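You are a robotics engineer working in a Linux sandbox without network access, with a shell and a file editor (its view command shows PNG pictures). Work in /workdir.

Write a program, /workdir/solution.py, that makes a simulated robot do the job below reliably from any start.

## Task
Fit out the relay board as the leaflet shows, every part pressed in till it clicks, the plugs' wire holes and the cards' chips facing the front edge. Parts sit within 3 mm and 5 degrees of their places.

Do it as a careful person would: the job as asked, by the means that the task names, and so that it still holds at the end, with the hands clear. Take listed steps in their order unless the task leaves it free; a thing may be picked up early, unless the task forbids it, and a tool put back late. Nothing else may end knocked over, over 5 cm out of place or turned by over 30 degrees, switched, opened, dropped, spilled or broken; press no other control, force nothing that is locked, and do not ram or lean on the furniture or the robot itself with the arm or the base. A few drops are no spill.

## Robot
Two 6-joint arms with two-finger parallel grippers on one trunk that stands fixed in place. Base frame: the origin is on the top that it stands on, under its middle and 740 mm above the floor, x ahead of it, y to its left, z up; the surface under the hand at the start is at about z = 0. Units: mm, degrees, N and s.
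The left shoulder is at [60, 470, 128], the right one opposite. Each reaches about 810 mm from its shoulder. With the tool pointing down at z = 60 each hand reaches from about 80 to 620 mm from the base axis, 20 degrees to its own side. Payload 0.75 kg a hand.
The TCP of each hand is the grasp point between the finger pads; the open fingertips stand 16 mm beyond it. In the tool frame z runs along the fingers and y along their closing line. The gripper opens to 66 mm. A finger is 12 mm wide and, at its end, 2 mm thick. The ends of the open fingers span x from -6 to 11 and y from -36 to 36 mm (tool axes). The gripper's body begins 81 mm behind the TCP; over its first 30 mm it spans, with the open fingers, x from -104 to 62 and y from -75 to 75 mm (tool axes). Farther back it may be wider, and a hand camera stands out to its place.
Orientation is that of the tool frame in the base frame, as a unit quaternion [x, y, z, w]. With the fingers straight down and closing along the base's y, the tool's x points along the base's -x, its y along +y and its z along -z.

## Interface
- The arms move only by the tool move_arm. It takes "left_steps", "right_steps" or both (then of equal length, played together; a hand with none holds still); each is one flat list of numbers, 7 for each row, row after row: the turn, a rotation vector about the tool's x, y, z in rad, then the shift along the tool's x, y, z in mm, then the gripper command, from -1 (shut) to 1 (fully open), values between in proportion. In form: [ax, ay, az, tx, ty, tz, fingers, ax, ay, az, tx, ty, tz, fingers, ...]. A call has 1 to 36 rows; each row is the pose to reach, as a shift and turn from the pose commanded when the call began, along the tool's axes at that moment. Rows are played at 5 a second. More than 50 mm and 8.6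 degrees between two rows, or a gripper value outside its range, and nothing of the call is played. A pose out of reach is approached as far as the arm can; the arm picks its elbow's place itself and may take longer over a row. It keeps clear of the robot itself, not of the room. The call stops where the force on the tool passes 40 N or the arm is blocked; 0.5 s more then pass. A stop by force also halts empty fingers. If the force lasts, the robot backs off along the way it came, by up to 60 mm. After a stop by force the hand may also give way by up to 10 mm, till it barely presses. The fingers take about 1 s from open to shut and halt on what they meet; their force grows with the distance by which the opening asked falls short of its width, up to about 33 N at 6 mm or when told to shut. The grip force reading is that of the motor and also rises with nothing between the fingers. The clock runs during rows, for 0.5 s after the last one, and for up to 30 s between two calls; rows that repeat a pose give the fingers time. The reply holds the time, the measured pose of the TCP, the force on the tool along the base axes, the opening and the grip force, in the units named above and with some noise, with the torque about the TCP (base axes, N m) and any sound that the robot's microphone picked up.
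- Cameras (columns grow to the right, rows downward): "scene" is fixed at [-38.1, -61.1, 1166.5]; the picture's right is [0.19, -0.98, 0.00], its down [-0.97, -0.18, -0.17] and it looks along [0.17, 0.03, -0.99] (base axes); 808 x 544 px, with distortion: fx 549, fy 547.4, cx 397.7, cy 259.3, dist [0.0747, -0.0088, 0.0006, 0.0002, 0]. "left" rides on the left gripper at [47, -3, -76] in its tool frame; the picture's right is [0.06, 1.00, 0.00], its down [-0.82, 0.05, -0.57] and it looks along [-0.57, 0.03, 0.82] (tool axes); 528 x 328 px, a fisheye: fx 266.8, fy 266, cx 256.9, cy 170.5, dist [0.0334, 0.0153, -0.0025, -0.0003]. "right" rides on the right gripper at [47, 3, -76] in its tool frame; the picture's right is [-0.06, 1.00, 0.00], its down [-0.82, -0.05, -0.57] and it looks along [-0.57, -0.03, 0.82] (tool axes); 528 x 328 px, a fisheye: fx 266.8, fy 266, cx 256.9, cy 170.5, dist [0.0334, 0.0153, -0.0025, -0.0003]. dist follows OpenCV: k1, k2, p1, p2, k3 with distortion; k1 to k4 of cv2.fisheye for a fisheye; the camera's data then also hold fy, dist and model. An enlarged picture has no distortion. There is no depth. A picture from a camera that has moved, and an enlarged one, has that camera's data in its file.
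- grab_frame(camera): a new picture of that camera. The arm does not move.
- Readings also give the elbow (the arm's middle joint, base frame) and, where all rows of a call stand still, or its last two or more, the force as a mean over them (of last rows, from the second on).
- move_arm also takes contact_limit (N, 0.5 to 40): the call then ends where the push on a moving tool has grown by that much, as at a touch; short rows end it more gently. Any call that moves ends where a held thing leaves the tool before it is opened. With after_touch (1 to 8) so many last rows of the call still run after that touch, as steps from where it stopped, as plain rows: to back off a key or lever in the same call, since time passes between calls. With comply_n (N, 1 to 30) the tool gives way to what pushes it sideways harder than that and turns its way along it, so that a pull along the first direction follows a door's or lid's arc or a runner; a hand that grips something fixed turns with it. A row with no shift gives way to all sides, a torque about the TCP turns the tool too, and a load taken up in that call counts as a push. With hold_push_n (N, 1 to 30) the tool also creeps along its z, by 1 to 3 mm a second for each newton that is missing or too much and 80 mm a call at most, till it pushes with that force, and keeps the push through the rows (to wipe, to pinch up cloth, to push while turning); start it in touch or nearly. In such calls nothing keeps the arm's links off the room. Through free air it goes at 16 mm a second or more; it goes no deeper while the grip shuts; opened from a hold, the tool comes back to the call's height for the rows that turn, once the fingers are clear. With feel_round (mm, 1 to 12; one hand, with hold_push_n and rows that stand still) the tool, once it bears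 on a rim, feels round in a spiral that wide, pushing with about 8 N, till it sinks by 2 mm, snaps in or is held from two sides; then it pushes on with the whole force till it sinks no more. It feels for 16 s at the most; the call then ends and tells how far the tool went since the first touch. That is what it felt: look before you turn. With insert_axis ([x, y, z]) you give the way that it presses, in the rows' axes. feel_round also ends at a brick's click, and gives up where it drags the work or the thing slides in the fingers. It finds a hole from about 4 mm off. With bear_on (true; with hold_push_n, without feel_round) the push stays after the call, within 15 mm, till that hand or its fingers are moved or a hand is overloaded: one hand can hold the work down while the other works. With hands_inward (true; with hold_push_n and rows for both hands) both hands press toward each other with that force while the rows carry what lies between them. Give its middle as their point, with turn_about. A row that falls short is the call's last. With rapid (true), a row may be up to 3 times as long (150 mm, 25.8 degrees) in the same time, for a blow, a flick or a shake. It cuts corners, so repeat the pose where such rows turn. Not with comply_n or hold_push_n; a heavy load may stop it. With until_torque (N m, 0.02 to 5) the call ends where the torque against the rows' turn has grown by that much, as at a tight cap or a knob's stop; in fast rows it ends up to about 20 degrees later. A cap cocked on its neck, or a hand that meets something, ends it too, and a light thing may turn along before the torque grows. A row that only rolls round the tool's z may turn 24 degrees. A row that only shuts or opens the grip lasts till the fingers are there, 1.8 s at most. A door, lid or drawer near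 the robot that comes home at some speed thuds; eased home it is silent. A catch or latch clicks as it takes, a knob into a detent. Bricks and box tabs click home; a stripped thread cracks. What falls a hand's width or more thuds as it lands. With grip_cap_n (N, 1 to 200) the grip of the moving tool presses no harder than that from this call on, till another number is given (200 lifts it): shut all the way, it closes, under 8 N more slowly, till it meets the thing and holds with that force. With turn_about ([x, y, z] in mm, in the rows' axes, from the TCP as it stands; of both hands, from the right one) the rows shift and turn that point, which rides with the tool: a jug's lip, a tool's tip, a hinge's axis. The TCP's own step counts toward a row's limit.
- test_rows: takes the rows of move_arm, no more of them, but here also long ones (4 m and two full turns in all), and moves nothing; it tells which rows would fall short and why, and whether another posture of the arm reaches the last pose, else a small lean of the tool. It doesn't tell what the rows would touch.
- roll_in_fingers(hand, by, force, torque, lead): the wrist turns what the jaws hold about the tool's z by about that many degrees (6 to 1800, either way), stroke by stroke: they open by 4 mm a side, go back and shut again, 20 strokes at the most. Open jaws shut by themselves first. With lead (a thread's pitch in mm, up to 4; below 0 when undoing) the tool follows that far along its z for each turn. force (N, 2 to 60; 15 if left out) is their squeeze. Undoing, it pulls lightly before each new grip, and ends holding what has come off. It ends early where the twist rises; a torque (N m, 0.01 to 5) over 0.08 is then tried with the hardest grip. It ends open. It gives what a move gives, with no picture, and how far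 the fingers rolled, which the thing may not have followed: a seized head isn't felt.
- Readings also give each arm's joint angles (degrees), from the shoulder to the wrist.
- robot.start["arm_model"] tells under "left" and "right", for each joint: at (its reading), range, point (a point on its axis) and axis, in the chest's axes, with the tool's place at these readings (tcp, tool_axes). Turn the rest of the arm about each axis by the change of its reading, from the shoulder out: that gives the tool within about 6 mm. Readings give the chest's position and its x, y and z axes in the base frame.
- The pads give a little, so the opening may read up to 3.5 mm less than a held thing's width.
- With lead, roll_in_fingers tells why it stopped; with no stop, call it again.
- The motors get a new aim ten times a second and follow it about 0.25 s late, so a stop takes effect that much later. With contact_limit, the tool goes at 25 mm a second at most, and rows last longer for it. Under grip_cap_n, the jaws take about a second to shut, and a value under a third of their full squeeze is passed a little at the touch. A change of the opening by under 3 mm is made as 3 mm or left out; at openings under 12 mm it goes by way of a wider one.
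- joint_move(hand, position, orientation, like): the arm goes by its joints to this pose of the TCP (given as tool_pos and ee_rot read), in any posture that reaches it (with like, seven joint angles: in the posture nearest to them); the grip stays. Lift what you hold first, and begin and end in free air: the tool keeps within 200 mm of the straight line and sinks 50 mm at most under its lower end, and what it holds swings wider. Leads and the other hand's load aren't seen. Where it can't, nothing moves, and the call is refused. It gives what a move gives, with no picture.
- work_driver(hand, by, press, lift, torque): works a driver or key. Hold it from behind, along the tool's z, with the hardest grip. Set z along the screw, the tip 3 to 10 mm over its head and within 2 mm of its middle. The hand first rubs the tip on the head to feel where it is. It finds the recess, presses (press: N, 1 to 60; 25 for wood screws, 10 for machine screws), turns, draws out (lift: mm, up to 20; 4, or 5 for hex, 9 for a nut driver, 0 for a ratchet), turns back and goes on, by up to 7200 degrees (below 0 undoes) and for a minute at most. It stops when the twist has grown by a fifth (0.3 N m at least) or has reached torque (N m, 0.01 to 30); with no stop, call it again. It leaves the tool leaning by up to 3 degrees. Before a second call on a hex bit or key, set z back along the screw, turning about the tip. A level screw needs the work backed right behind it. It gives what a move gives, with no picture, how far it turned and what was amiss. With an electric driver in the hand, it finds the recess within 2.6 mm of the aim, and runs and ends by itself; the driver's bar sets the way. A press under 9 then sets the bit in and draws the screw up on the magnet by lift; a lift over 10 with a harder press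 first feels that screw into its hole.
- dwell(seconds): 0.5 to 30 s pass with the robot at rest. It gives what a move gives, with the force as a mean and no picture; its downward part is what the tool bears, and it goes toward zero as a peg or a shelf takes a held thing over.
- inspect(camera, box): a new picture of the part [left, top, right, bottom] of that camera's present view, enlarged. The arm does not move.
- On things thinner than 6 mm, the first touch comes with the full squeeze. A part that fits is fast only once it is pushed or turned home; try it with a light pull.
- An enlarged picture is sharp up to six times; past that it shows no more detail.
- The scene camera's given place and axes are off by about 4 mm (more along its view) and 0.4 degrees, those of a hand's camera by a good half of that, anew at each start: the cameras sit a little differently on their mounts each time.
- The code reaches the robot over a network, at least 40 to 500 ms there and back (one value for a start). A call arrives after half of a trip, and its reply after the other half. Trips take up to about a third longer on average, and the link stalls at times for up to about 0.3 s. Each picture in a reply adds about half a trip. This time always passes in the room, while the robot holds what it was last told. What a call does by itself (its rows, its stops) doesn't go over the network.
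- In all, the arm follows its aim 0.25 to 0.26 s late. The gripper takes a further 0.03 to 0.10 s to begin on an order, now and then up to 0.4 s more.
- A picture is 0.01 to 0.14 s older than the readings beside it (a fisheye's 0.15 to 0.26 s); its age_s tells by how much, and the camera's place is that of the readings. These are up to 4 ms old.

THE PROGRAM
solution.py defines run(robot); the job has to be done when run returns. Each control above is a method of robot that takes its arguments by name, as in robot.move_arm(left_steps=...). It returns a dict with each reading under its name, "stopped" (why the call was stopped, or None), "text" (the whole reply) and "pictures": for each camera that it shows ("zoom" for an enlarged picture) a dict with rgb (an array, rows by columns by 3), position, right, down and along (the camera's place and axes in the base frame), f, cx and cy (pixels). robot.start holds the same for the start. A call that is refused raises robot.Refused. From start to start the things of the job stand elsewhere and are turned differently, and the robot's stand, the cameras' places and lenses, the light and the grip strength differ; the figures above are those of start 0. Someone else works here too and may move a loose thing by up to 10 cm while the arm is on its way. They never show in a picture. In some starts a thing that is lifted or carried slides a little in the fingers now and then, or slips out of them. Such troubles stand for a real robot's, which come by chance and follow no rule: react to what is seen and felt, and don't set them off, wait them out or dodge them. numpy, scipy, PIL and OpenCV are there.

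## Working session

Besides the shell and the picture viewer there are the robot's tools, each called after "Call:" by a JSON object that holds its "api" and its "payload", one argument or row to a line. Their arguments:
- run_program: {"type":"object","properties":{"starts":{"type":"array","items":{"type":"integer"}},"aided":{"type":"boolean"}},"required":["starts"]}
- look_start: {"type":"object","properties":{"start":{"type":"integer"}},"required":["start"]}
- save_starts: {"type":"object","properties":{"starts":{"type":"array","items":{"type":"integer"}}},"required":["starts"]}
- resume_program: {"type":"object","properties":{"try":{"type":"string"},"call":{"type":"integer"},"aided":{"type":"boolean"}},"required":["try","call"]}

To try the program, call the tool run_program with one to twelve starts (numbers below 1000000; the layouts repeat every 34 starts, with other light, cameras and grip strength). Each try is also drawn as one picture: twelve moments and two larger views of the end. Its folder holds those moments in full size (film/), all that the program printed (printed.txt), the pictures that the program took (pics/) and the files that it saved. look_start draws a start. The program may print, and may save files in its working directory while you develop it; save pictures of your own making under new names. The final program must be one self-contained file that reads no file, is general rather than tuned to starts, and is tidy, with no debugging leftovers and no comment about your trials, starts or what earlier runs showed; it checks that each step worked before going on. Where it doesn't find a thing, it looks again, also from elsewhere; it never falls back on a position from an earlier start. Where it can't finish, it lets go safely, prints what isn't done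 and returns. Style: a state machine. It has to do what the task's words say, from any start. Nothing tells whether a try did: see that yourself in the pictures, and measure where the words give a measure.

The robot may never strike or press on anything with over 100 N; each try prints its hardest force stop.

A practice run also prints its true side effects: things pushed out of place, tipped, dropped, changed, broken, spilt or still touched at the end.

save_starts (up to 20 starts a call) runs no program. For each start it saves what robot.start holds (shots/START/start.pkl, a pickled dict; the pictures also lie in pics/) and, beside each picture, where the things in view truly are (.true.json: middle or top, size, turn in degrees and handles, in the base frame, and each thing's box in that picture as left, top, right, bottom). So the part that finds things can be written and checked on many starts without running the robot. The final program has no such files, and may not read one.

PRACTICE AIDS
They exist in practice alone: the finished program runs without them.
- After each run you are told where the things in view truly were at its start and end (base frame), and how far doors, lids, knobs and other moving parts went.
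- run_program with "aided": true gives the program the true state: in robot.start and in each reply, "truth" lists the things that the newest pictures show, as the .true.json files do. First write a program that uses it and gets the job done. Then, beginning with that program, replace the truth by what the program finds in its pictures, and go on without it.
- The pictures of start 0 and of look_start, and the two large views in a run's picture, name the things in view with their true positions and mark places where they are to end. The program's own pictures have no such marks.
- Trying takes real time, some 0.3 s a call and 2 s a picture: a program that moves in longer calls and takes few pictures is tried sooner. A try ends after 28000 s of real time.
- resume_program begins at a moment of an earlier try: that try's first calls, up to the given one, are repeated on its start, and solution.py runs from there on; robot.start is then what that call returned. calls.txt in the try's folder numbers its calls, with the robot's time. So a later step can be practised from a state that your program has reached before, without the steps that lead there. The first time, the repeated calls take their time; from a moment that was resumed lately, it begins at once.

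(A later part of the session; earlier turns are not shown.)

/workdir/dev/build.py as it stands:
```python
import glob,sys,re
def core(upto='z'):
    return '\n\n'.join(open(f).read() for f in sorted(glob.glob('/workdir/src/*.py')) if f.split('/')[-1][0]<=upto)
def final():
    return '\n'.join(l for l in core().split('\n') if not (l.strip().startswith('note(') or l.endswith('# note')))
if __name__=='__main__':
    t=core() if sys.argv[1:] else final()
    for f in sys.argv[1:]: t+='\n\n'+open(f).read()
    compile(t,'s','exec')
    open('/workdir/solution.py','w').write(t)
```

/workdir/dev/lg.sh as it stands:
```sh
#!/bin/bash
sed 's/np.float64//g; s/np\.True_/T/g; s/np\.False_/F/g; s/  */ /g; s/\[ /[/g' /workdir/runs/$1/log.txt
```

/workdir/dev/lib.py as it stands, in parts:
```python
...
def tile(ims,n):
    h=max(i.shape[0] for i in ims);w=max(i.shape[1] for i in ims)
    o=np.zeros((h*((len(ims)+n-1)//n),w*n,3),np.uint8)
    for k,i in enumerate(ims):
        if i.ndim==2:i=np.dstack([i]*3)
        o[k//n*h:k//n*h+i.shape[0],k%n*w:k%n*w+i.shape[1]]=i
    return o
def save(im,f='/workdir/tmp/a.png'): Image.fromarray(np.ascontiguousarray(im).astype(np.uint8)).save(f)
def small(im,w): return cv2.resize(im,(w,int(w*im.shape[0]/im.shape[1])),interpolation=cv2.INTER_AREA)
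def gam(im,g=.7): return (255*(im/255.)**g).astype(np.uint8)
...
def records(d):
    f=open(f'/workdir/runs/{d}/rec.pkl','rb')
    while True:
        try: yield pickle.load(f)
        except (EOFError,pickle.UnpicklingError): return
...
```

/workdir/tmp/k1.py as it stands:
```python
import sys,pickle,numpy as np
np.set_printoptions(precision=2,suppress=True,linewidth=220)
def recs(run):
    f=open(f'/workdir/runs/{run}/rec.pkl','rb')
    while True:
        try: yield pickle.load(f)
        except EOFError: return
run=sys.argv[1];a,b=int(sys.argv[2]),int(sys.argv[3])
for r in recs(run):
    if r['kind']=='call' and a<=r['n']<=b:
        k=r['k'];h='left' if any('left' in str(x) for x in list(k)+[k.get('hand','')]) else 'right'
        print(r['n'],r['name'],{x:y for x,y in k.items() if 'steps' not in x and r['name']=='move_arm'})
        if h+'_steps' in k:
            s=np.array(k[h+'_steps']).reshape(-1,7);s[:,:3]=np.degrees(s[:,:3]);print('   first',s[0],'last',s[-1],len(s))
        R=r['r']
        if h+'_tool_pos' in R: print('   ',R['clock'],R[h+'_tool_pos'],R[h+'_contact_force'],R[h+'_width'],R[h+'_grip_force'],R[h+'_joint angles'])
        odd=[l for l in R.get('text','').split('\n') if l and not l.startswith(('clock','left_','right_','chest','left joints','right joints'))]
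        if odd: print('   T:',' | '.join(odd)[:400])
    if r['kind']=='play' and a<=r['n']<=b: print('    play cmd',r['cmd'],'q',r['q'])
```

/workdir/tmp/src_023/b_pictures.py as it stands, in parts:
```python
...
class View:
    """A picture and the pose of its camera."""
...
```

```bash
cd /workdir; dev/lg.sh 024_start162 | awk -F'[][ ]' '$2>=3236 && $2<=3281' | cut -c1-250; python tmp/k1.py 024_start162 3272 3280 | cut -c1-250; cd dev; python - <<'E'
from lib import *
ims=[]
for e in records('024_start162'):
    if e['kind']=='fallen':
        v=View(dict(rgb=e['now'],f=e['focal'][0],fy=e['focal'][1],cx=e['centre'][0],cy=e['centre'][1]),e['pose'])
        if len(ims)<4 or len(ims)==4 and e['blind'].mean()>0.12: ims.append(gam(small(e['now'],640)))
    if e['kind']=='call' and e['n']>3000 and e['name']=='inspect' and e['k']['camera']=='scene': last=e
ims=[ims[0],ims[2]]+ims[4:]
save(tile(ims,3))
E
```

```text
[3240 5103] read [50.54 -63.92 11. ] 0.50 [('four-way plug', 660, (0.69), (0.96)), ('four-way plug', 660, (0.69), (0.96))]
[3243 5109] read [51.14 -61.3 12.5 ] 1.00 [('four-way plug', 894, (0.99), (0.96)), ('four-way plug', 894, (0.99), (0.96))]
[3243 5109] found four-way plug [51.27 -60.96 12.5 ] [0. 0. -1.] 61.27958654695293
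[3243 5109] STATE choose
[3246 5141] PLAN X4 next_move four-way plug right False 8.5 [51.27 -60.96 12.5 ] [90.25 -207.15 15.29] tilt [39, 51] 17.7
[3246 5141] STATE approach
[3249 5147] pre [(T, 707, (0.54), (0.98)), (T, 706, (0.52), (0.98)), (F, 706, (0.52), (0.98))] [0.05 0.64 0. ]
[3249 5147] STATE grasp
[3252 5154] TEXT right hand out of reach, approached as far as the arm can: row 7 (row 7: the arm would meet the robot's body; short by 7.0 mm and 0.0 degrees)
[3252 5154] STOPPED <run_path>.FellShort: the arm fell short
[3252 5154] STATE recover
[3254 5157] STATE search
[3262 5172] read [50.86 -61.32 11. ] 0.50 [('four-way plug', 653, (0.72), (0.95)), ('four-way plug', 653, (0.72), (0.95))]
[3267 5184] read [51.2 -61.22 12.5 ] 1.00 [('four-way plug', 880, (0.95), (0.96)), ('four-way plug', 880, (0.95), (0.96))]
[3267 5184] found four-way plug [50.61 -61.63 12.5 ] [0. 0. -1.] 61.18952967049514
[3267 5184] STATE choose
[3270 5216] PLAN X4 next_move four-way plug right False 8.9 [50.61 -61.63 12.5 ] [110.98 -225.97 15.29] tilt [51, 39] 17.7
[3270 5216] STATE approach
[3275 5228] pre [(F, 636, (0.63), (0.99)), (T, 636, (0.63), (0.99)), (T, 635, (0.58), (0.99))] [1.5 2.82 0. ]
[3275 5228] STATE grasp
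[3278 5234] TEXT right hand out of reach, approached as far as the arm can: row 6 (row 6: the arm would meet the robot's body; short by 8.0 mm and 0.0 degrees)
[3278 5234] STOPPED <run_path>.FellShort: the arm fell short
[3278 5234] STATE recover
[3279 5236] TEXT right hand out of reach, approached as far as the arm can: row 1 (row 1: the arm would meet the robot's body; short by 14.0 mm and 1.0 degrees)
[3279 5236] STOPPED <run_path>.FellShort: the arm fell short
[3279 5236] STATE recover
[3280 5236] TEXT right hand out of reach, approached as far as the arm can: row 1 (row 1: the arm would meet the robot's body; short by 14.0 mm and 1.0 degrees)
[3280 5236] STOPPED <run_path>.FellShort: the arm fell short
[3280 5236] STATE recover
[3281 5237] TEXT right hand out of reach, approached as far as the arm can: row 1 (row 1: the arm would meet the robot's body; short by 14.0 mm and 1.0 degrees)
[3281 5237] STOPPED <run_path>.FellShort: the arm fell short
[3281 5237] STATE recover
3272 move_arm {}
   first [  0.93   0.19  -0.03  -8.69   0.07 -23.19   1.  ] last [  83.61  -15.53  104.55 -130.3    46.99 -113.54    1.  ] 36
    5224.8 [26.6, -121.7, 253.5] [0.6, -1.6, 2.6] 66.1 0.0 [118.3, -21.1, 0.0, 121.3, -51.7, 59.9, 76.0]
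3273 move_arm {}
   first [ 1.04 -1.38  0.53 17.24  1.83 13.45  1.  ] last [ -1.81  -0.89  -0.42 141.13  14.16 110.36   1.  ] 13
    5228.1 [19.1, -114.5, 76.5] [-0.8, -1.3, 3.6] 66.1 0.1 [118.7, -0.7, 0.0, 141.7, -86.7, 42.5, 126.8]
    play cmd [118.55  -0.79 141.72 -87.44  42.37 127.29] q [118.72  -0.7  141.65 -86.64  42.59 126.88]
3274 inspect {}
   T: 5.20 times; it has an f, cx and cy of its own
3275 inspect {}
   T: 5.20 times; it has an f, cx and cy of its own
3276 move_arm {}
   first [ 0.1  -0.13 -0.17 -0.1  -1.76  0.82 -0.1 ] last [ 0.1  -0.13 -0.17 -0.1  -1.76  0.82 -0.1 ] 2
    5230.0 [21.4, -114.2, 75.7] [-2.1, -0.2, 2.8] 30.1 0.0 [118.1, -0.7, 0.0, 142.1, -88.2, 42.0, 127.6]
    play cmd [118.27  -0.79 141.94 -87.95  42.34 127.49] q [118.14  -0.76 142.22 -88.38  42.05 127.85]
3277 move_arm {}
   first [-0.41 -0.5   0.41 -4.36  3.63  7.54 -0.1 ] last [-0.66 -0.41  0.19 -4.8   4.04 30.58 -0.1 ] 9
    5232.5 [31.8, -91.8, 58.2] [2.2, -6.4, 2.9] 30.1 0.1 [113.7, 4.9, 0.0, 139.9, -95.8, 39.3, 132.7]
    play cmd [113.6    4.69 139.21 -96.08  39.36 132.88] q [113.64   4.84 139.92 -95.99  39.29 132.9 ]
3278 move_arm {}
   first [ 0.3  -0.09  0.11  0.17 -0.32  6.38 -0.1 ] last [ 0.04 -0.09 -0.01  1.96  0.46 47.71 -0.1 ] 9
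    5234.5 [43.1, -69.1, 37.8] [0.6, -6.2, 2.8] 30.1 0.0 [109.8, 11.3, 0.0, 136.9, -103.7, 38.2, 138.6]
   T: right hand out of reach, approached as far as the arm can: row 6 (row 6: the arm would meet the robot's body; short by 8.0 mm and 0.0 degrees)
    play cmd [ 109.92   10.53  136.59 -103.75   38.4   138.77] q [ 109.85   11.28  136.93 -103.79   38.29  138.81]
3279 move_arm {}
   first [ -0.01  -0.71   0.59 -13.48   1.66  -7.98  -0.1 ] last [  0.7   -0.11   0.7  -52.89  -4.9  -37.23  -0.1 ] 11
    5235.6 [42.6, -68.2, 38.5] [0.9, -3.4, 0.2] 30.1 0.0 [109.8, 11.3, 0.0, 136.7, -103.4, 38.1, 138.1]
   T: right hand out of reach, approached as far as the arm can: row 1 (row 1: the arm would meet the robot's body; short by 14.0 mm and 1.0 degrees)
    play cmd [ 109.95   10.51  136.34 -103.32   38.34  138.11] q [ 109.88   11.26  136.68 -103.37   38.22  138.15]
3280 move_arm {}
   first [ -0.05  -0.7    0.6  -12.4    1.7   -7.13  -0.1 ] last [  0.69  -0.11   0.71 -52.85  -5.06 -37.28  -0.1 ] 12
    5236.5 [42.6, -68.1, 38.5] [1.3, -3.0, 0.2] 30.1 0.1 [109.8, 11.3, 0.0, 136.6, -103.4, 38.1, 138.1]
   T: right hand out of reach, approached as far as the arm can: row 1 (row 1: the arm would meet the robot's body; short by 14.0 mm and 1.0 degrees)
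    play cmd [ 109.95   10.52  136.32 -103.32   38.33  138.1 ] q [ 109.87   11.27  136.66 -103.37   38.22  138.13]
```

View /workdir/tmp/a.png

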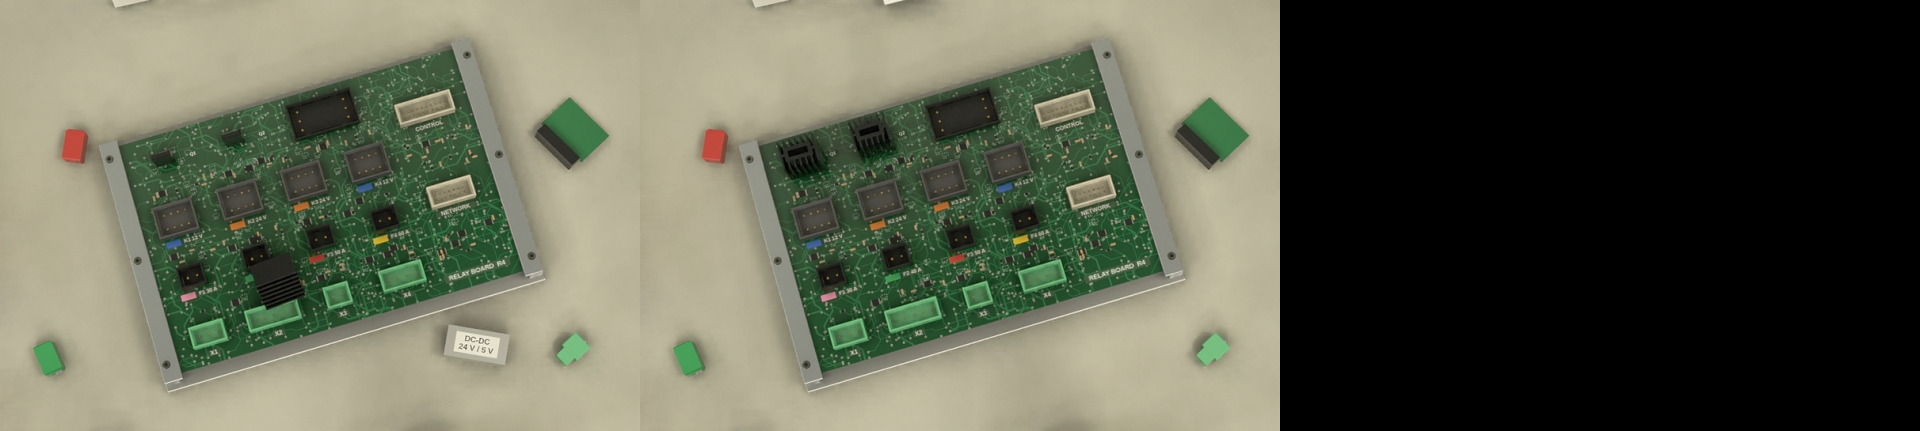

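View /workdir/runs/024_start162/film.png

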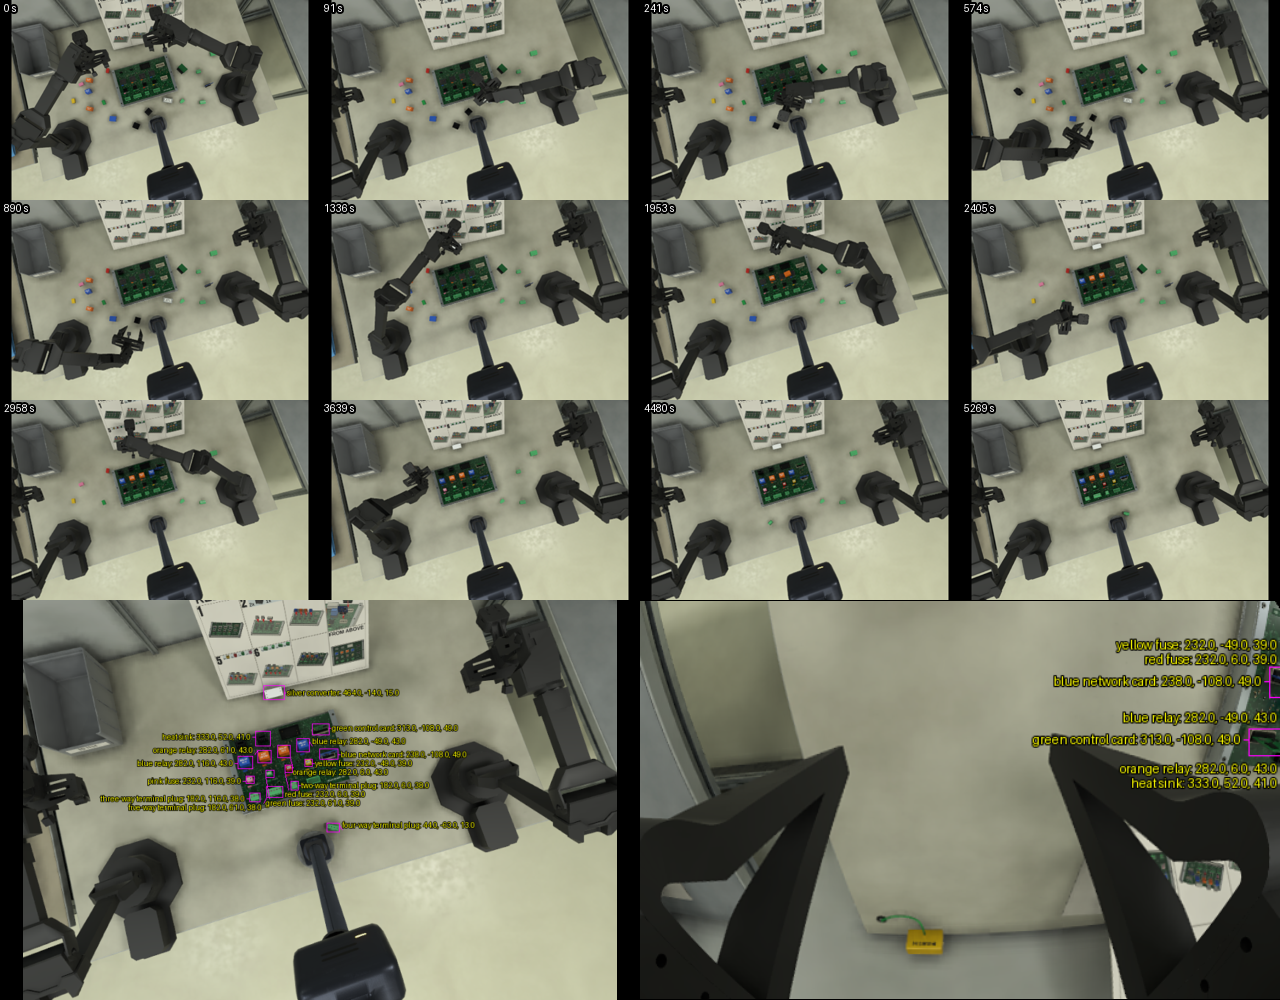

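```bash
cd /workdir; wc -l src/*; cat src/h_job.py
```

```text
    98 src/a_geometry.py
   179 src/b_pictures.py
   122 src/c_board.py
   356 src/d_arm.py
   343 src/e_parts.py
   176 src/f_room.py
   180 src/g_plan.py
   649 src/h_job.py
  2103 total
# ---------------------------------------------------------------- the job

CALIBRATION_VIEWS = ((0, 0, 0, 190), (55, 5, 10, 150), (-55, 5, -10, 150), (0, -25, 0, 130), (0, 25, 0, 170),
                     (100, 10, 0, 190), (-25, -10, 22, 230), (25, 0, -22, 120), (-100, 15, 0, 150))
SURVEY_VIEWS = ((500, 400, 0, -20), (470, 200, 0, -15), (370, 230, 0, 0), (270, 230, 0, 10), (160, 130, 0, 10),
                (60, 190, -20, 15), (0, 260, 20, 10), (130, 260, -90, 10), (230, 480, 0, 10), (360, 480, 0, 5),
                (170, 640, 45, 10))
OPEN_HAND = finger_points(66, 2.5)
LIGHT_PUSH, GRAZING_PUSH, SEATING_PUSH, FIRM_PUSH, HARDEST_PUSH = 5.0, 12.0, 16.0, 24.0, 35.0


def load(part, move):
    """Points over the fingers and the part between them, in the tool frame."""
    return np.vstack([finger_points(round(move.span), 2.5), carry(inverse(move.hold), surface_points(part.kind.corners, 12))])


class Job:
    """The state machine: each state does its step, checks it and names the next state."""

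    def __init__(self, robot):
        self.robot = robot
        self.arms = [Arm(robot, name) for name in ("left", "right")]
        self.rng = np.random.default_rng(0)
        self.board = self.leaflet = self.frame = self.bare = None
        self.furniture = Room()
        self.loose, self.mounted = [], {}
        self.tries = collections.Counter()
        self.parked = set()
        self.socket, self.part, self.move = SOCKETS[0], None, None
        self.held = False

    def run(self):
        state = self.locate
        while state is not None:
            note('STATE', state.__name__)
            try:
                state = state()
            except (Stopped, self.robot.Refused):
                note('STOPPED', traceback.format_exc().split('\n')[-2])
                if state in (self.approach, self.grasp) and not self.held:
                    self.bar(self.move.arm, self.move.take(self.part))
                state = self.recover

    # ------------------------------------------------------------ moving about

    def room(self, without=None):
        room = Room(self.furniture.heights)
        for part in self.loose + list(self.mounted.values()):
            if part is not without:
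                room.add(part.corners)
        return room

    def airspace(self, without=None):
        """The room as if the tallest part might stand anywhere."""
        room = self.room(without)
        np.maximum(room.heights, TALLEST_PART, out=room.heights)
        return room

    def way(self, arm, pose, onward=()):
        """A clear way for the hand to a pose, from which it could also go on through the onward ones, or None."""
        stops = [arm.solve(stop) for stop in (pose, *onward)]
        if any(stop is None for stop in stops):
            return None
        laden = self.held and arm is self.move.arm
        room, points = (self.airspace(self.part), load(self.part, self.move)) if laden else (self.airspace(), OPEN_HAND)
        rest = [q for a, b in zip(stops, stops[1:]) for q in arm.line(a, b) or [b]]
        routes = itertools.islice(room.routes(arm, arm.aim, stops[0], points), 6)
        return next((path for path in routes if arm.passes(path, rest)), None)

    def take_turn(self, arm):
        """Gets the other arm out of this one's way."""
        for other in self.arms:
            if other is not arm:
                self.park(other)

    def travel(self, arm, pose, opening=None):
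        self.take_turn(arm)
        self.follow(arm, self.way(arm, pose), opening)

    def follow(self, arm, path, opening):
        if path is None:
            raise Stopped("no clear way")
        self.parked.discard(arm)
        arm.glide(path, opening)

    def park(self, arm):
        if arm not in self.parked:
            self.follow(arm, self.way(arm, facing((260, 480 * arm.side, 230), 0, 0)), FULL_OPENING)
            self.parked.add(arm)

    def overview(self, frame=None):
        """A picture of the scene camera, or of a frame in its view, with both hands out of its way."""
        for arm in self.arms:
            self.park(arm)
        if frame is None:
            picture = self.robot.grab_frame(camera="scene")["pictures"]["scene"]
        else:
            picture = self.robot.inspect(camera="scene", box=frame)["pictures"]["zoom"]
        return View(picture, given_pose(picture))

    def visit(self, arm, poses):
        """Takes the open hand to the first of these poses that it can get to; gives that pose or None."""
        room = self.airspace()
        for pose in poses:
            if arm.solve(pose) is not None and room.free(pose, OPEN_HAND):
                self.take_turn(arm)
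                path = self.way(arm, pose)
                if path is not None:
                    try:
                        self.follow(arm, path, FULL_OPENING)
                        return pose
                    except FellShort:
                        arm.anchor()
        return None

    # ------------------------------------------------------------ the board

    def furnish(self):
        """Maps what stands fixed: the robot, the bench's walls and bin, the board and the leaflet."""
        self.furniture = room = Room()
        for corners in ROBOT_BODY + BASE_GUARDS:
            room.add(corners)
        for corners in [*HOLDER, *BENCH_BOUNDS, BIN, *(socket.housing().corners for socket in SOCKETS)]:
            room.add(carry(self.board, corners))
        for w in np.arange(0, LEAFLET_LENGTH, 12):
            room.add(carry(self.leaflet, box((w * 0.5 - 4, 250), LEAFLET_WIDTH + 16, (0, (w + 12) * 0.866))))

    def locate(self):
        """Finds the board and the leaflet roughly, from the scene camera."""
        for arm in self.arms:
            arm.anchor()
        for _ in range(3):
            view = self.overview()
            (self.board, board_match), (self.leaflet, leaflet_match) = find_board(view), find_leaflet(view)
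            note('board', self.board[:2, 3], board_match, 'leaflet', self.leaflet[:2, 3], leaflet_match)
            if board_match > 0.4 and leaflet_match > 0.3:
                self.furnish()
                outline = view.project(carry(self.board, HOLDER[0]))
                self.frame = [int(edge) for edge in (*outline.min(0) - 15, *outline.max(0) + 15)]
                self.bare = self.overview(self.frame)
                return self.calibrate
        return self.finish

    def calibrate(self):
        """Learns each arm's errors from pictures of its fingertips and of the board."""
        sights, rough = [], self.board
        for arm in self.arms:
            view = arm.look((257, 150), 125)
            tips = measure_fingertips(view, arm.width)
            for yaw, tilt, roll, back in CALIBRATION_VIEWS:
                turn = turn_z(yaw - 30 * arm.side) @ turn_x(roll) @ facing((0, 0, 0), 0, tilt, back) @ shift(25)
                places = (carry(self.board, (-25, y * arm.side, 0)) for y in (30, 55, 80, 105))
                if self.visit(arm, (shift(*place) @ turn for place in places)) is None:
                    continue
                guess = self.board if arm.errors.any() else find_board(arm.look())[0]
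                close = arm.look((257, 125), 125)
                edges = measure_board(close, guess)
                if edges is not None:
                    sights += [(arm, close, edges, False)] + [(arm, view, tips, True)] * 3 * (tips is not None)
                    tips = None
                    self.board, residual = calibrate(self.arms, self.board, sights)
                    note(arm.name, len(edges.points), f'{residual:.2f}', self.board[:2, 3], arm.errors)
            if sum(sight[0] is arm and not sight[3] for sight in sights) < 4:
                self.tries["calibrate"] += 1
                return self.calibrate if self.tries["calibrate"] < 3 else self.finish
        self.leaflet = self.board @ inverse(rough) @ self.leaflet
        seen, _ = fit_edges(self.bare, lambda pose, reach: self.bare.find_edges(LANDMARKS, pose, reach),
                            lambda x: rough @ nudge(x), (5, 5, 5, 0.3, 0.3, 3), (12, 8, 4, 3))
        note('scene fit', _, step_of(inverse(rough) @ seen))
        self.bare.pose = self.board @ inverse(seen) @ self.bare.pose
        self.furnish()
        dump(kind='board', board=self.board, leaflet=self.leaflet)  # note
        return self.take_stock

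    # ------------------------------------------------------------ finding parts

    def wanted(self):
        """How many parts of each kind are still to be fitted."""
        return collections.Counter(KINDS[socket.takes] for socket in SOCKETS if socket.name not in self.mounted)

    def missing(self):
        return self.wanted() - collections.Counter(part.kind for part in self.loose)

    def fixtures(self):
        """The things that a survey is to overlook."""
        board = carry(self.board, box(220, 334, (-BOARD_TOP, 12)))
        leaflet = leaflet_points(self.leaflet, (-218, 218), (-4, LEAFLET_LENGTH)).reshape(-1, 3)
        return [board, leaflet, *(part.corners for part in self.mounted.values()), *ROBOT_BODY[1:], *BASE_PLATES]

    def survey(self, arm, place, yaw, tilt):
        """A wide look at the table round a place, or None where the arm cannot get there."""
        poses = (facing(place, yaw + turn, tilt + lean, back) @ shift(-10)
                 for lean in (0, -15, 15, -30) for turn in (0, 40, -40, 90, -90) for back in (230, 170))
        return None if self.visit(arm, poses) is None else Survey(arm.look(), self.fixtures())

    def follow_up(self, surveys, dismissed):
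        """Examines the spots of these surveys that no known part accounts for, the plainest to see first."""
        spots = [spot for survey in surveys for spot in survey.spots]
        spots.sort(key=lambda spot: (spot[0] <= DARK) * 1000 + np.linalg.norm((spot[1] - spot[2])[:2]))
        for shade, place, eye in spots:
            ray = (place - eye) / np.linalg.norm(place - eye)
            known = [(part.middle, 0.6 * part.kind.size.max()) for part in self.loose] + [(point, 0) for point in dismissed]
            explained = any(np.linalg.norm(np.cross(point - eye, ray)) < max(size, 23) for point, size in known)
            on_bench = (np.abs(carry(inverse(self.board), place)[:2]) < WORK_AREA).all()
            on_bench &= self.furniture.at(self.furniture.heights, place) < 100
            wanted = any(SHADE[solid.colour] == shade for kind in self.missing() for solid in kind.solids)
            if on_bench and wanted and not explained:
                self.examine(place)
                dismissed.append(place)

    def take_stock(self):
        """Surveys each side of the table, and if need be all of it from above, and examines what lies there."""
        dismissed = []
        jitter = 35 * min(self.tries["stock"], 2)
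        for arm in self.arms[::-1]:
            surveys = []
            for x, y, yaw, tilt in SURVEY_VIEWS if self.missing() else ():
                place = np.array([x, y * arm.side, 0]) + jitter * self.rng.uniform(-1, 1, 3) * [1, 1, 0]
                place[1] = np.clip(place[1], self.board[1, 3] - 560, self.board[1, 3] + 560)
                survey = self.survey(arm, place, yaw * arm.side + jitter * self.rng.uniform(-1, 1), tilt)
                if survey is not None:
                    surveys.append(survey)
            self.follow_up(surveys, dismissed)
        if self.missing():
            self.follow_up([Survey(self.overview(), self.fixtures())], dismissed)
        self.tries["stock"] += 1
        note('missing', [k.name for k in self.missing()])
        return self.take_stock if self.missing() and self.tries["stock"] < 2 else self.salvage

    def viewpoints(self, arm, place, part, taken):
        """Poses from which to see a part, unlike those taken: its ends if it lies, else its corners."""
        outward = heading(place - arm.shoulder[:3, 3])
        if part is None:
            angles = [(turn + outward, tilt) for tilt in (-15, 8) for turn in (0, 60, -60, 120, -120, 180)]
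        else:
            axis = heading(part.pose[:, 0 if abs(part.pose[2, 2]) > 0.9 else 2])
            turns = (40, 140, -40, -140) if abs(part.pose[2, 2]) > 0.9 else (18, -162, -25, 155, 50, -130, -50, 130)
            angles = [(axis + turn, tilt) for tilt in (-24, -10) for turn in turns]
            angles += [(outward + turn, 10) for turn in (0, 90, -90)]
        angles += [(outward + turn, tilt) for tilt in (-30, -42) for turn in (0, 35, -35)]
        for yaw, tilt in angles:
            for back in (95, 130):
                pose = facing(place, yaw, tilt, back)
                eye = carry(pose, arm.mount[:3, 3])
                if all(np.linalg.norm(eye - other) > 55 for other in taken):
                    yield pose

    def examine(self, place):
        """Looks at a place from several sides till it is sure what lies there; keeps and gives that part."""
        arms = sorted(self.arms, key=lambda arm: np.linalg.norm(place - arm.shoulder[:3, 3]) + 80 * (arm in self.parked))
        best, best_rating, readings, taken, blanks = None, 0.0, [], [], 0
        while len(taken) < 7 and blanks < 3:
            arm = next((arm for arm in arms if self.visit(arm, self.viewpoints(arm, place, best, taken)) is not None), None)
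            if arm is None:
                break
            view = arm.look_at(box(64, 64, 44) + place, 0)
            taken.append(view.pose[:3, 3])
            readings = Reader(view, place).read(self.wanted(), [part for part in readings[:3] if part.cover > 0.6])
            rating = rate(readings)
            note('read', place, f'{rating:.2f}', [(p.kind.name, int(p.score), round(p.fit, 2), round(p.cover, 2)) for p in readings[:2]])
            blanks += rating < 0.1 and best is None
            if rating > max(best_rating, 0.1):
                best, best_rating, place = readings[0], rating, readings[0].middle
            if rating >= 1:
                break
        if best_rating < 0.4:
            return None
        best.fresh, best.rating = True, best_rating
        self.loose = [part for part in self.loose if np.linalg.norm(part.middle - best.middle) > 12] + [best]
        alike = [part for part in self.loose if part.kind is best.kind]
        if len(alike) > self.wanted()[best.kind]:
            self.loose.remove(min(alike, key=lambda part: (part.rating, part is best, gap(part.pose, best.pose))))
        note('found', best.kind.name, best.middle, best.pose[:3, 2], heading(best.pose[:, 1]))
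        return best if best in self.loose else None

    def search(self):
        """The part is not where it was thought to be: looks at that place, then round it."""
        place = self.part.middle * [1, 1, 0] + [0, 0, 12]
        self.loose = [part for part in self.loose if part is not self.part]
< truncated lines 290-363 >
...d.name and socket.name not in self.mounted)
        return Planner(self.arms, room, part, self.board @ socket.seat(), self.rng)

    def hemmed_in(self, part):
        """Whether the parts that go on the board before this one would leave the hand no way to it."""
        if not part.roomy:
            room = Room(self.furniture.heights)
            for socket in itertools.takewhile(lambda socket: socket.takes != part.kind.name, SOCKETS):
                room.add(carry(self.board @ socket.seat(), KINDS[socket.takes].corners))
            pickups = self.planner(part, room).pickups(part, SMALL_TILTS + LARGE_TILTS)
            part.roomy = next((move for move in pickups if move.cost < 12), None) is not None
        return not part.roomy

    def bar(self, arm, pose):
        """Keeps the planner from this pose of the tool."""
        q = arm.solve(pose)
        if q is not None:
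            arm.barred.append(q)

    def plan(self, chore):
        """The planner's best move of which the robot allows every stretch, or None."""
        part, room = self.part, self.room(self.part)
        for _ in range(25):
            move = chore(self.planner(part, room))
            if move is None:
                break
            arm, take, put = move.arm, move.take(part), move.target @ move.hold
            lifted, hover = shift(z=LIFT) @ take, shift(z=LIFT) @ put
            self.take_turn(arm)
            if not self.held:
                arm.open_to(self.loose_grip(move, take))
            if not self.held and self.way(arm, take @ shift(z=-STAND_OFF), (take, lifted)) is None:
                self.bar(arm, take)
            elif self.way(arm, hover, (put, put @ shift(z=-STAND_OFF))) is None:
                self.bar(arm, put)
            elif self.held or any(self.airspace(part).routes(arm, arm.solve(lifted), arm.solve(hover), load(part, move))):
                return move
            else:
                self.bar(arm, take if move.inserts else put)
            note('barred', arm.name, arm.barred[-1], part.middle, move.target[:3, 3])
        return None

    def approach(self):
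        """Stands off the part and checks where it is."""
        part, move, arm = self.part, self.move, self.move.arm
        self.travel(arm, move.take(part) @ shift(z=-STAND_OFF), FULL_OPENING)
        if part.socketed or part.fallen:
            return self.grasp
        readings = Reader(arm.look_at(part.corners, 14), part.middle).read([part.kind], [part])
        same = next((reading for reading in readings if reading.like(part)), None)
        note('pre', [(p.like(part), int(p.score), round(p.fit, 2), round(p.cover, 2)) for p in readings[:3]], same and same.middle - part.middle)
        if same is not None and same.fit > 0.5 and same.score > readings[0].score - 25:
            moved = np.linalg.norm(same.middle - part.middle)
            part.pose = same.pose @ turn_z(180 * (same.pose[:3, 1] @ part.pose[:3, 1] < 0))
            return self.grasp if moved < 5 else self.choose
        if part.fresh and part.doubted:
            return self.grasp
        self.loose.remove(part)
        found = self.examine(part.middle)
        if found is None:
            return self.search
        found.doubted = found.like(part) and np.linalg.norm(found.middle - part.middle) < 3
        return self.choose

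    def grasp(self):
        """Goes in along the fingers, shuts them and lifts the part."""
        part, move, arm = self.part, self.move, self.move.arm
        tool = move.take(part)
        part.fresh, part.socketed, part.roomy = False, False, True
        arm.open_to(self.loose_grip(move, tool))
        arm.glide(arm.straight([tool @ shift(z=-48)], 10))
        arm.play(arm.straight([tool, tool, tool], 7))
        note('at grasp', carry(tool, FINGERTIP) - carry(arm.pose, FINGERTIP), arm.push)
        if arm.push > GRAZING_PUSH:
            arm.play(arm.straight([shift(z=rise) @ tool for rise in (5, 2, 2, 2)], 7))
            note('grazed', carry(tool, FINGERTIP) - carry(arm.pose, FINGERTIP), arm.push)
            if arm.push > GRAZING_PUSH:
                raise Stopped("the fingers have met something on their way in")
        arm.play([arm.aim] * 3, 0)
        note('width', arm.width, move.span, arm.reply[arm.name + '_grip_force'])
        if part.fallen and arm.width > 4:
            move.span = arm.width
        if not self.holding():
            raise Stopped("the fingers did not meet the part")
        self.held = True
        move.hold, move.twist = squeezed(part.kind, inverse(part.turned(move.twist).pose) @ arm.pose), 0
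        arm.glide(arm.straight([shift(z=rise) @ tool for rise in (6, 12, LIFT)], 25))
        self.check_hold(part.kind.keyed)
        return self.insert if move.inserts else self.set_down

    def loose_grip(self, move, tool):
        """The opening at which the fingers pass both the part and its neighbours."""
        return move.breadth + 2 * (self.room(self.part).grip_gap(tool, move.breadth) or 2.5)

    def holding(self):
        return -4.5 < self.move.arm.width - self.move.span < 2.5

    def check_hold(self, front_too=False):
        """Measures how the part sits in the fingers, and if asked which way it faces; tells whether it could."""
        kind, move, arm = self.part.kind, self.move, self.move.arm
        if not self.holding():
            raise Stopped("the part is no longer in the fingers")
        view = arm.look_at(carry(arm.pose @ inverse(move.hold), kind.corners), 14)
        for socket in SOCKETS:
            if socket.colour == kind.solids[0].colour == MINT:
                extent = box(*np.add(socket.size[:2], 5), (0, 27 if socket.name in self.mounted else 12))
                view.paint(view.blind, carry(self.board @ shift(socket.x, socket.y), extent), 1)
        dump(kind='hold', name=kind.name, hold=move.hold, n=view.n)  # note
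        hold, fit = measure_hold(view, kind, move.hold)
        note('hold', kind.name, f'{fit:.2f}', step_of(inverse(hold) @ move.hold @ shift(*FINGERTIP))[:3] - FINGERTIP, step_of(inverse(hold) @ move.hold)[3:])
        if fit > 0.5:
            move.hold = hold
        if front_too and faces_away(view, kind, move.hold):
            move.hold = turn_z(180) @ move.hold
            raise Stopped("the part faces the other way")
        return fit > 0.5

    def let_go(self, tool):
        """Opens the fingers as far as there is room round this pose, and draws them back along their length."""
        arm = self.move.arm
        here = arm.pose
        arm.open_to(self.loose_grip(self.move, tool))
        self.held = False
        arm.play(arm.straight([here @ shift(z=-back) for back in (6, 13, 21, 30, 44, 60, STAND_OFF)]))

    def set_down(self):
        """Puts the part on the table, where it can be taken by a better hold or by the other hand."""
        part, move, arm = self.part, self.move, self.move.arm
        self.travel(arm, shift(z=LIFT) @ move.target @ move.hold)
        self.check_hold()
        tool = shift(z=0.2) @ move.target @ move.hold
        arm.glide(arm.straight([shift(z=22) @ tool], 10))
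        arm.play(arm.straight([tool, tool], 5))
        note('set', self.offset(), arm.push)
        if not self.holding():
            raise Stopped("the part is no longer in the fingers")
        part.pose = move.target
        arm.relax()
        self.let_go(tool)
        return self.search if part.fallen else self.choose

    def insert(self):
        """Brings the part's foot just over its socket."""
        move, arm, socket = self.move, self.move.arm, self.socket
        self.travel(arm, shift(z=max(socket.depth + 40, LIFT - 8)) @ move.target @ move.hold)
        if not self.check_hold():
            raise Stopped("the part has moved in the fingers")
        arm.glide(arm.straight([shift(z=socket.depth + 16) @ move.target @ move.hold], 10))
        note('hover', self.offset())
        return self.enter

    def offset(self):
        """Where the part in the fingers is, from its target."""
        return step_of(inverse(self.move.target) @ self.move.arm.pose @ inverse(self.move.hold))

    def bear(self, force):
        """Pushes the part on down from where it is, keeping it upright; gives its height over its seat."""
        move = self.move
        x, y, height = self.offset()[:3]
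        lower = min(height, max(height - 3, 1.5))
        tool = move.target @ shift(x, y, lower) @ move.hold
        move.arm.play([move.arm.aim_to_push(tool, inverse(move.hold)[:3, 3], force)] * 4)
        note('press bear', force, self.offset(), move.arm.reply[move.arm.name + '_contact_force'], move.arm.width)
        return self.offset()[2]

    def push_home(self, most):
        """Pushes ever harder, up to this force, till the part clicks, then down onto its seat.

        Gives its height from before the fingers could slide on it."""
        arm, force = self.move.arm, 7
        height = sure_height = self.offset()[2]
        with contextlib.suppress(Stopped):
            while (not arm.latched and height > -5
                   and min(force, arm.push + 4) <= most and max(force, arm.push) <= HARDEST_PUSH):
                before, height = height, self.bear(force)
                sure_height = height if force < 20 else sure_height
                force += 4 * (height > before - 1)
            if arm.latched:
                self.bear(SEATING_PUSH)
        return sure_height

    def enter(self):
        """Lowers the part into the mouth of its socket, and feels for that if it meets the rim."""
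        move, arm, mouth = self.move, self.move.arm, self.socket.depth - 3
        arm.sounds.clear()
        arm.play(arm.straight([shift(z=mouth) @ move.target @ move.hold], 4))
        self.bear(LIGHT_PUSH)
        for _ in range(2):
            if not arm.latched and self.offset()[2] > mouth:
                if not arm.feel_in(3 + move.misses):
                    return self.withdraw
                note('press feel', self.offset(), arm.reply[arm.name + '_contact_force'], arm.width)
        return self.press if arm.latched or self.offset()[2] <= mouth else self.withdraw

    def press(self):
        """Pushes the part home. One that jams well inside its socket is left to the fingertips."""
        height = self.push_home(FIRM_PUSH)
        return self.release if self.move.arm.latched or height < 4.5 else self.withdraw

    def withdraw(self):
        """The part has not gone in: lifts it out, for another try or for a new hold."""
        move, arm = self.move, self.move.arm
        x, y, height = self.offset()[:3]
        arm.play(arm.straight([move.target @ shift(x, y, max(height, 0) + rise) @ move.hold for rise in (4, 12, 24, 45)], 12))
        arm.anchor()
        move.misses += 1
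        if move.misses > 2:
            raise Stopped("the part does not go into its socket")
        return self.insert

    def release(self):
        """Leaves the part in its socket, still pushing lightly as the fingers open."""
        part, move, arm = self.part, self.move, self.move.arm
        part.pose, part.socketed = move.target, True
        arm.relax(LIGHT_PUSH + 2)
        note('press bear', 0, self.offset(), arm.reply[arm.name + '_contact_force'], arm.width)
        self.let_go(shift(z=self.offset()[2]) @ move.target @ move.hold)
        arm.anchor()
        return self.confirm if arm.latched else self.poke

    def poke(self):
        """Presses with the fingertips on top of a part that stands in its socket but has not clicked."""
        self.move = move = next(iter(self.planner(self.part, self.room(self.part)).fits), self.move)
        arm, corner = move.arm, FINGERTIP + [np.clip(-40 * move.hold[2, 0], -5, 5), 0, 0]
        move.hold = pose_of(UP * self.part.kind.size[2], move.hold[:3, :3]) @ shift(*-corner)
        above = [shift(z=height) @ move.target @ move.hold for height in (40, 16, 3)]
        self.travel(arm, above[0], max(move.span - 13, 0))
        arm.sounds.clear()
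        arm.glide(arm.straight(above[1:2], 10))
        arm.play(arm.straight(above[2:], 4))
        self.push_home(HARDEST_PUSH)
        arm.play(arm.straight(above[::-1], 12))
        arm.anchor()
        return self.confirm if arm.latched else self.choose

    def confirm(self):
        """The part has clicked and has not been heard to come loose again: it counts as fitted."""
        self.move.arm.sounds.clear()
        self.loose.remove(self.part)
        self.mounted[self.socket.name] = self.part
        note('MOUNTED', self.socket.name)
        return self.choose

    # ------------------------------------------------------------ trouble and the end

    def recover(self):
        """Gets the hand clear after a stop; puts down what it still holds, or looks for what it lost."""
        self.tries["recover"] += 1
        if self.tries["recover"] > 30:
            return self.finish
        if self.held and not self.holding():
            self.held = False
            self.part.socketed = self.move.inserts and np.linalg.norm(self.offset()[:3]) < self.socket.depth + 10
            self.part.pose = self.move.target if self.part.socketed else self.move.arm.pose @ inverse(self.move.hold)
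        for arm in self.arms:
            if arm not in self.parked:
                if not self.held and arm.opening == 0:
                    arm.open_to(max(arm.width, self.move.span) + 8)
                goal = arm.raised(arm.aim, min(arm.pose[2, 3] + 60, 150))
                if goal is not None:
                    arm.glide(arm.line(arm.aim, goal, 10) or [arm.aim])
                arm.anchor()
        if self.move is None:
            return self.take_stock if all(arm.errors.any() for arm in self.arms) else self.locate
        if not self.held and self.part.socketed and self.move.arm.latched:
            return self.confirm
        if not self.held:
            return self.search if self.part in self.loose and not self.part.socketed else self.choose
        self.check_hold()
        self.part.pose = self.move.arm.pose @ inverse(self.move.hold)
        holding = replace(self.move, inserts=False, misses=0)
        move = self.plan(lambda planner: planner.carry_on([holding]))
        if move is None:
            return self.finish
        self.move = move
        return self.set_down

    def finish(self):
        """Puts down what a hand may still hold and takes both hands away."""
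        if self.tries["finish"] < 3:
            self.tries["finish"] += 1
            if self.held:
                arm = self.move.arm
                arm.touch_down(360, 12)
                self.let_go(arm.pose)
            for arm in self.arms:
                self.park(arm)
        return None


def run(robot):
    robot = Rec(robot)  # note
    job = Job(robot)
    job.run()
    left = [socket.name for socket in SOCKETS if socket.name not in job.mounted]
    print("Not fitted: " + ", ".join(left) if left else "All parts are in.")
    print('cpu', round(time.process_time()), 'clock', _state['clock'], 'calls', _state['n'])  # note
```

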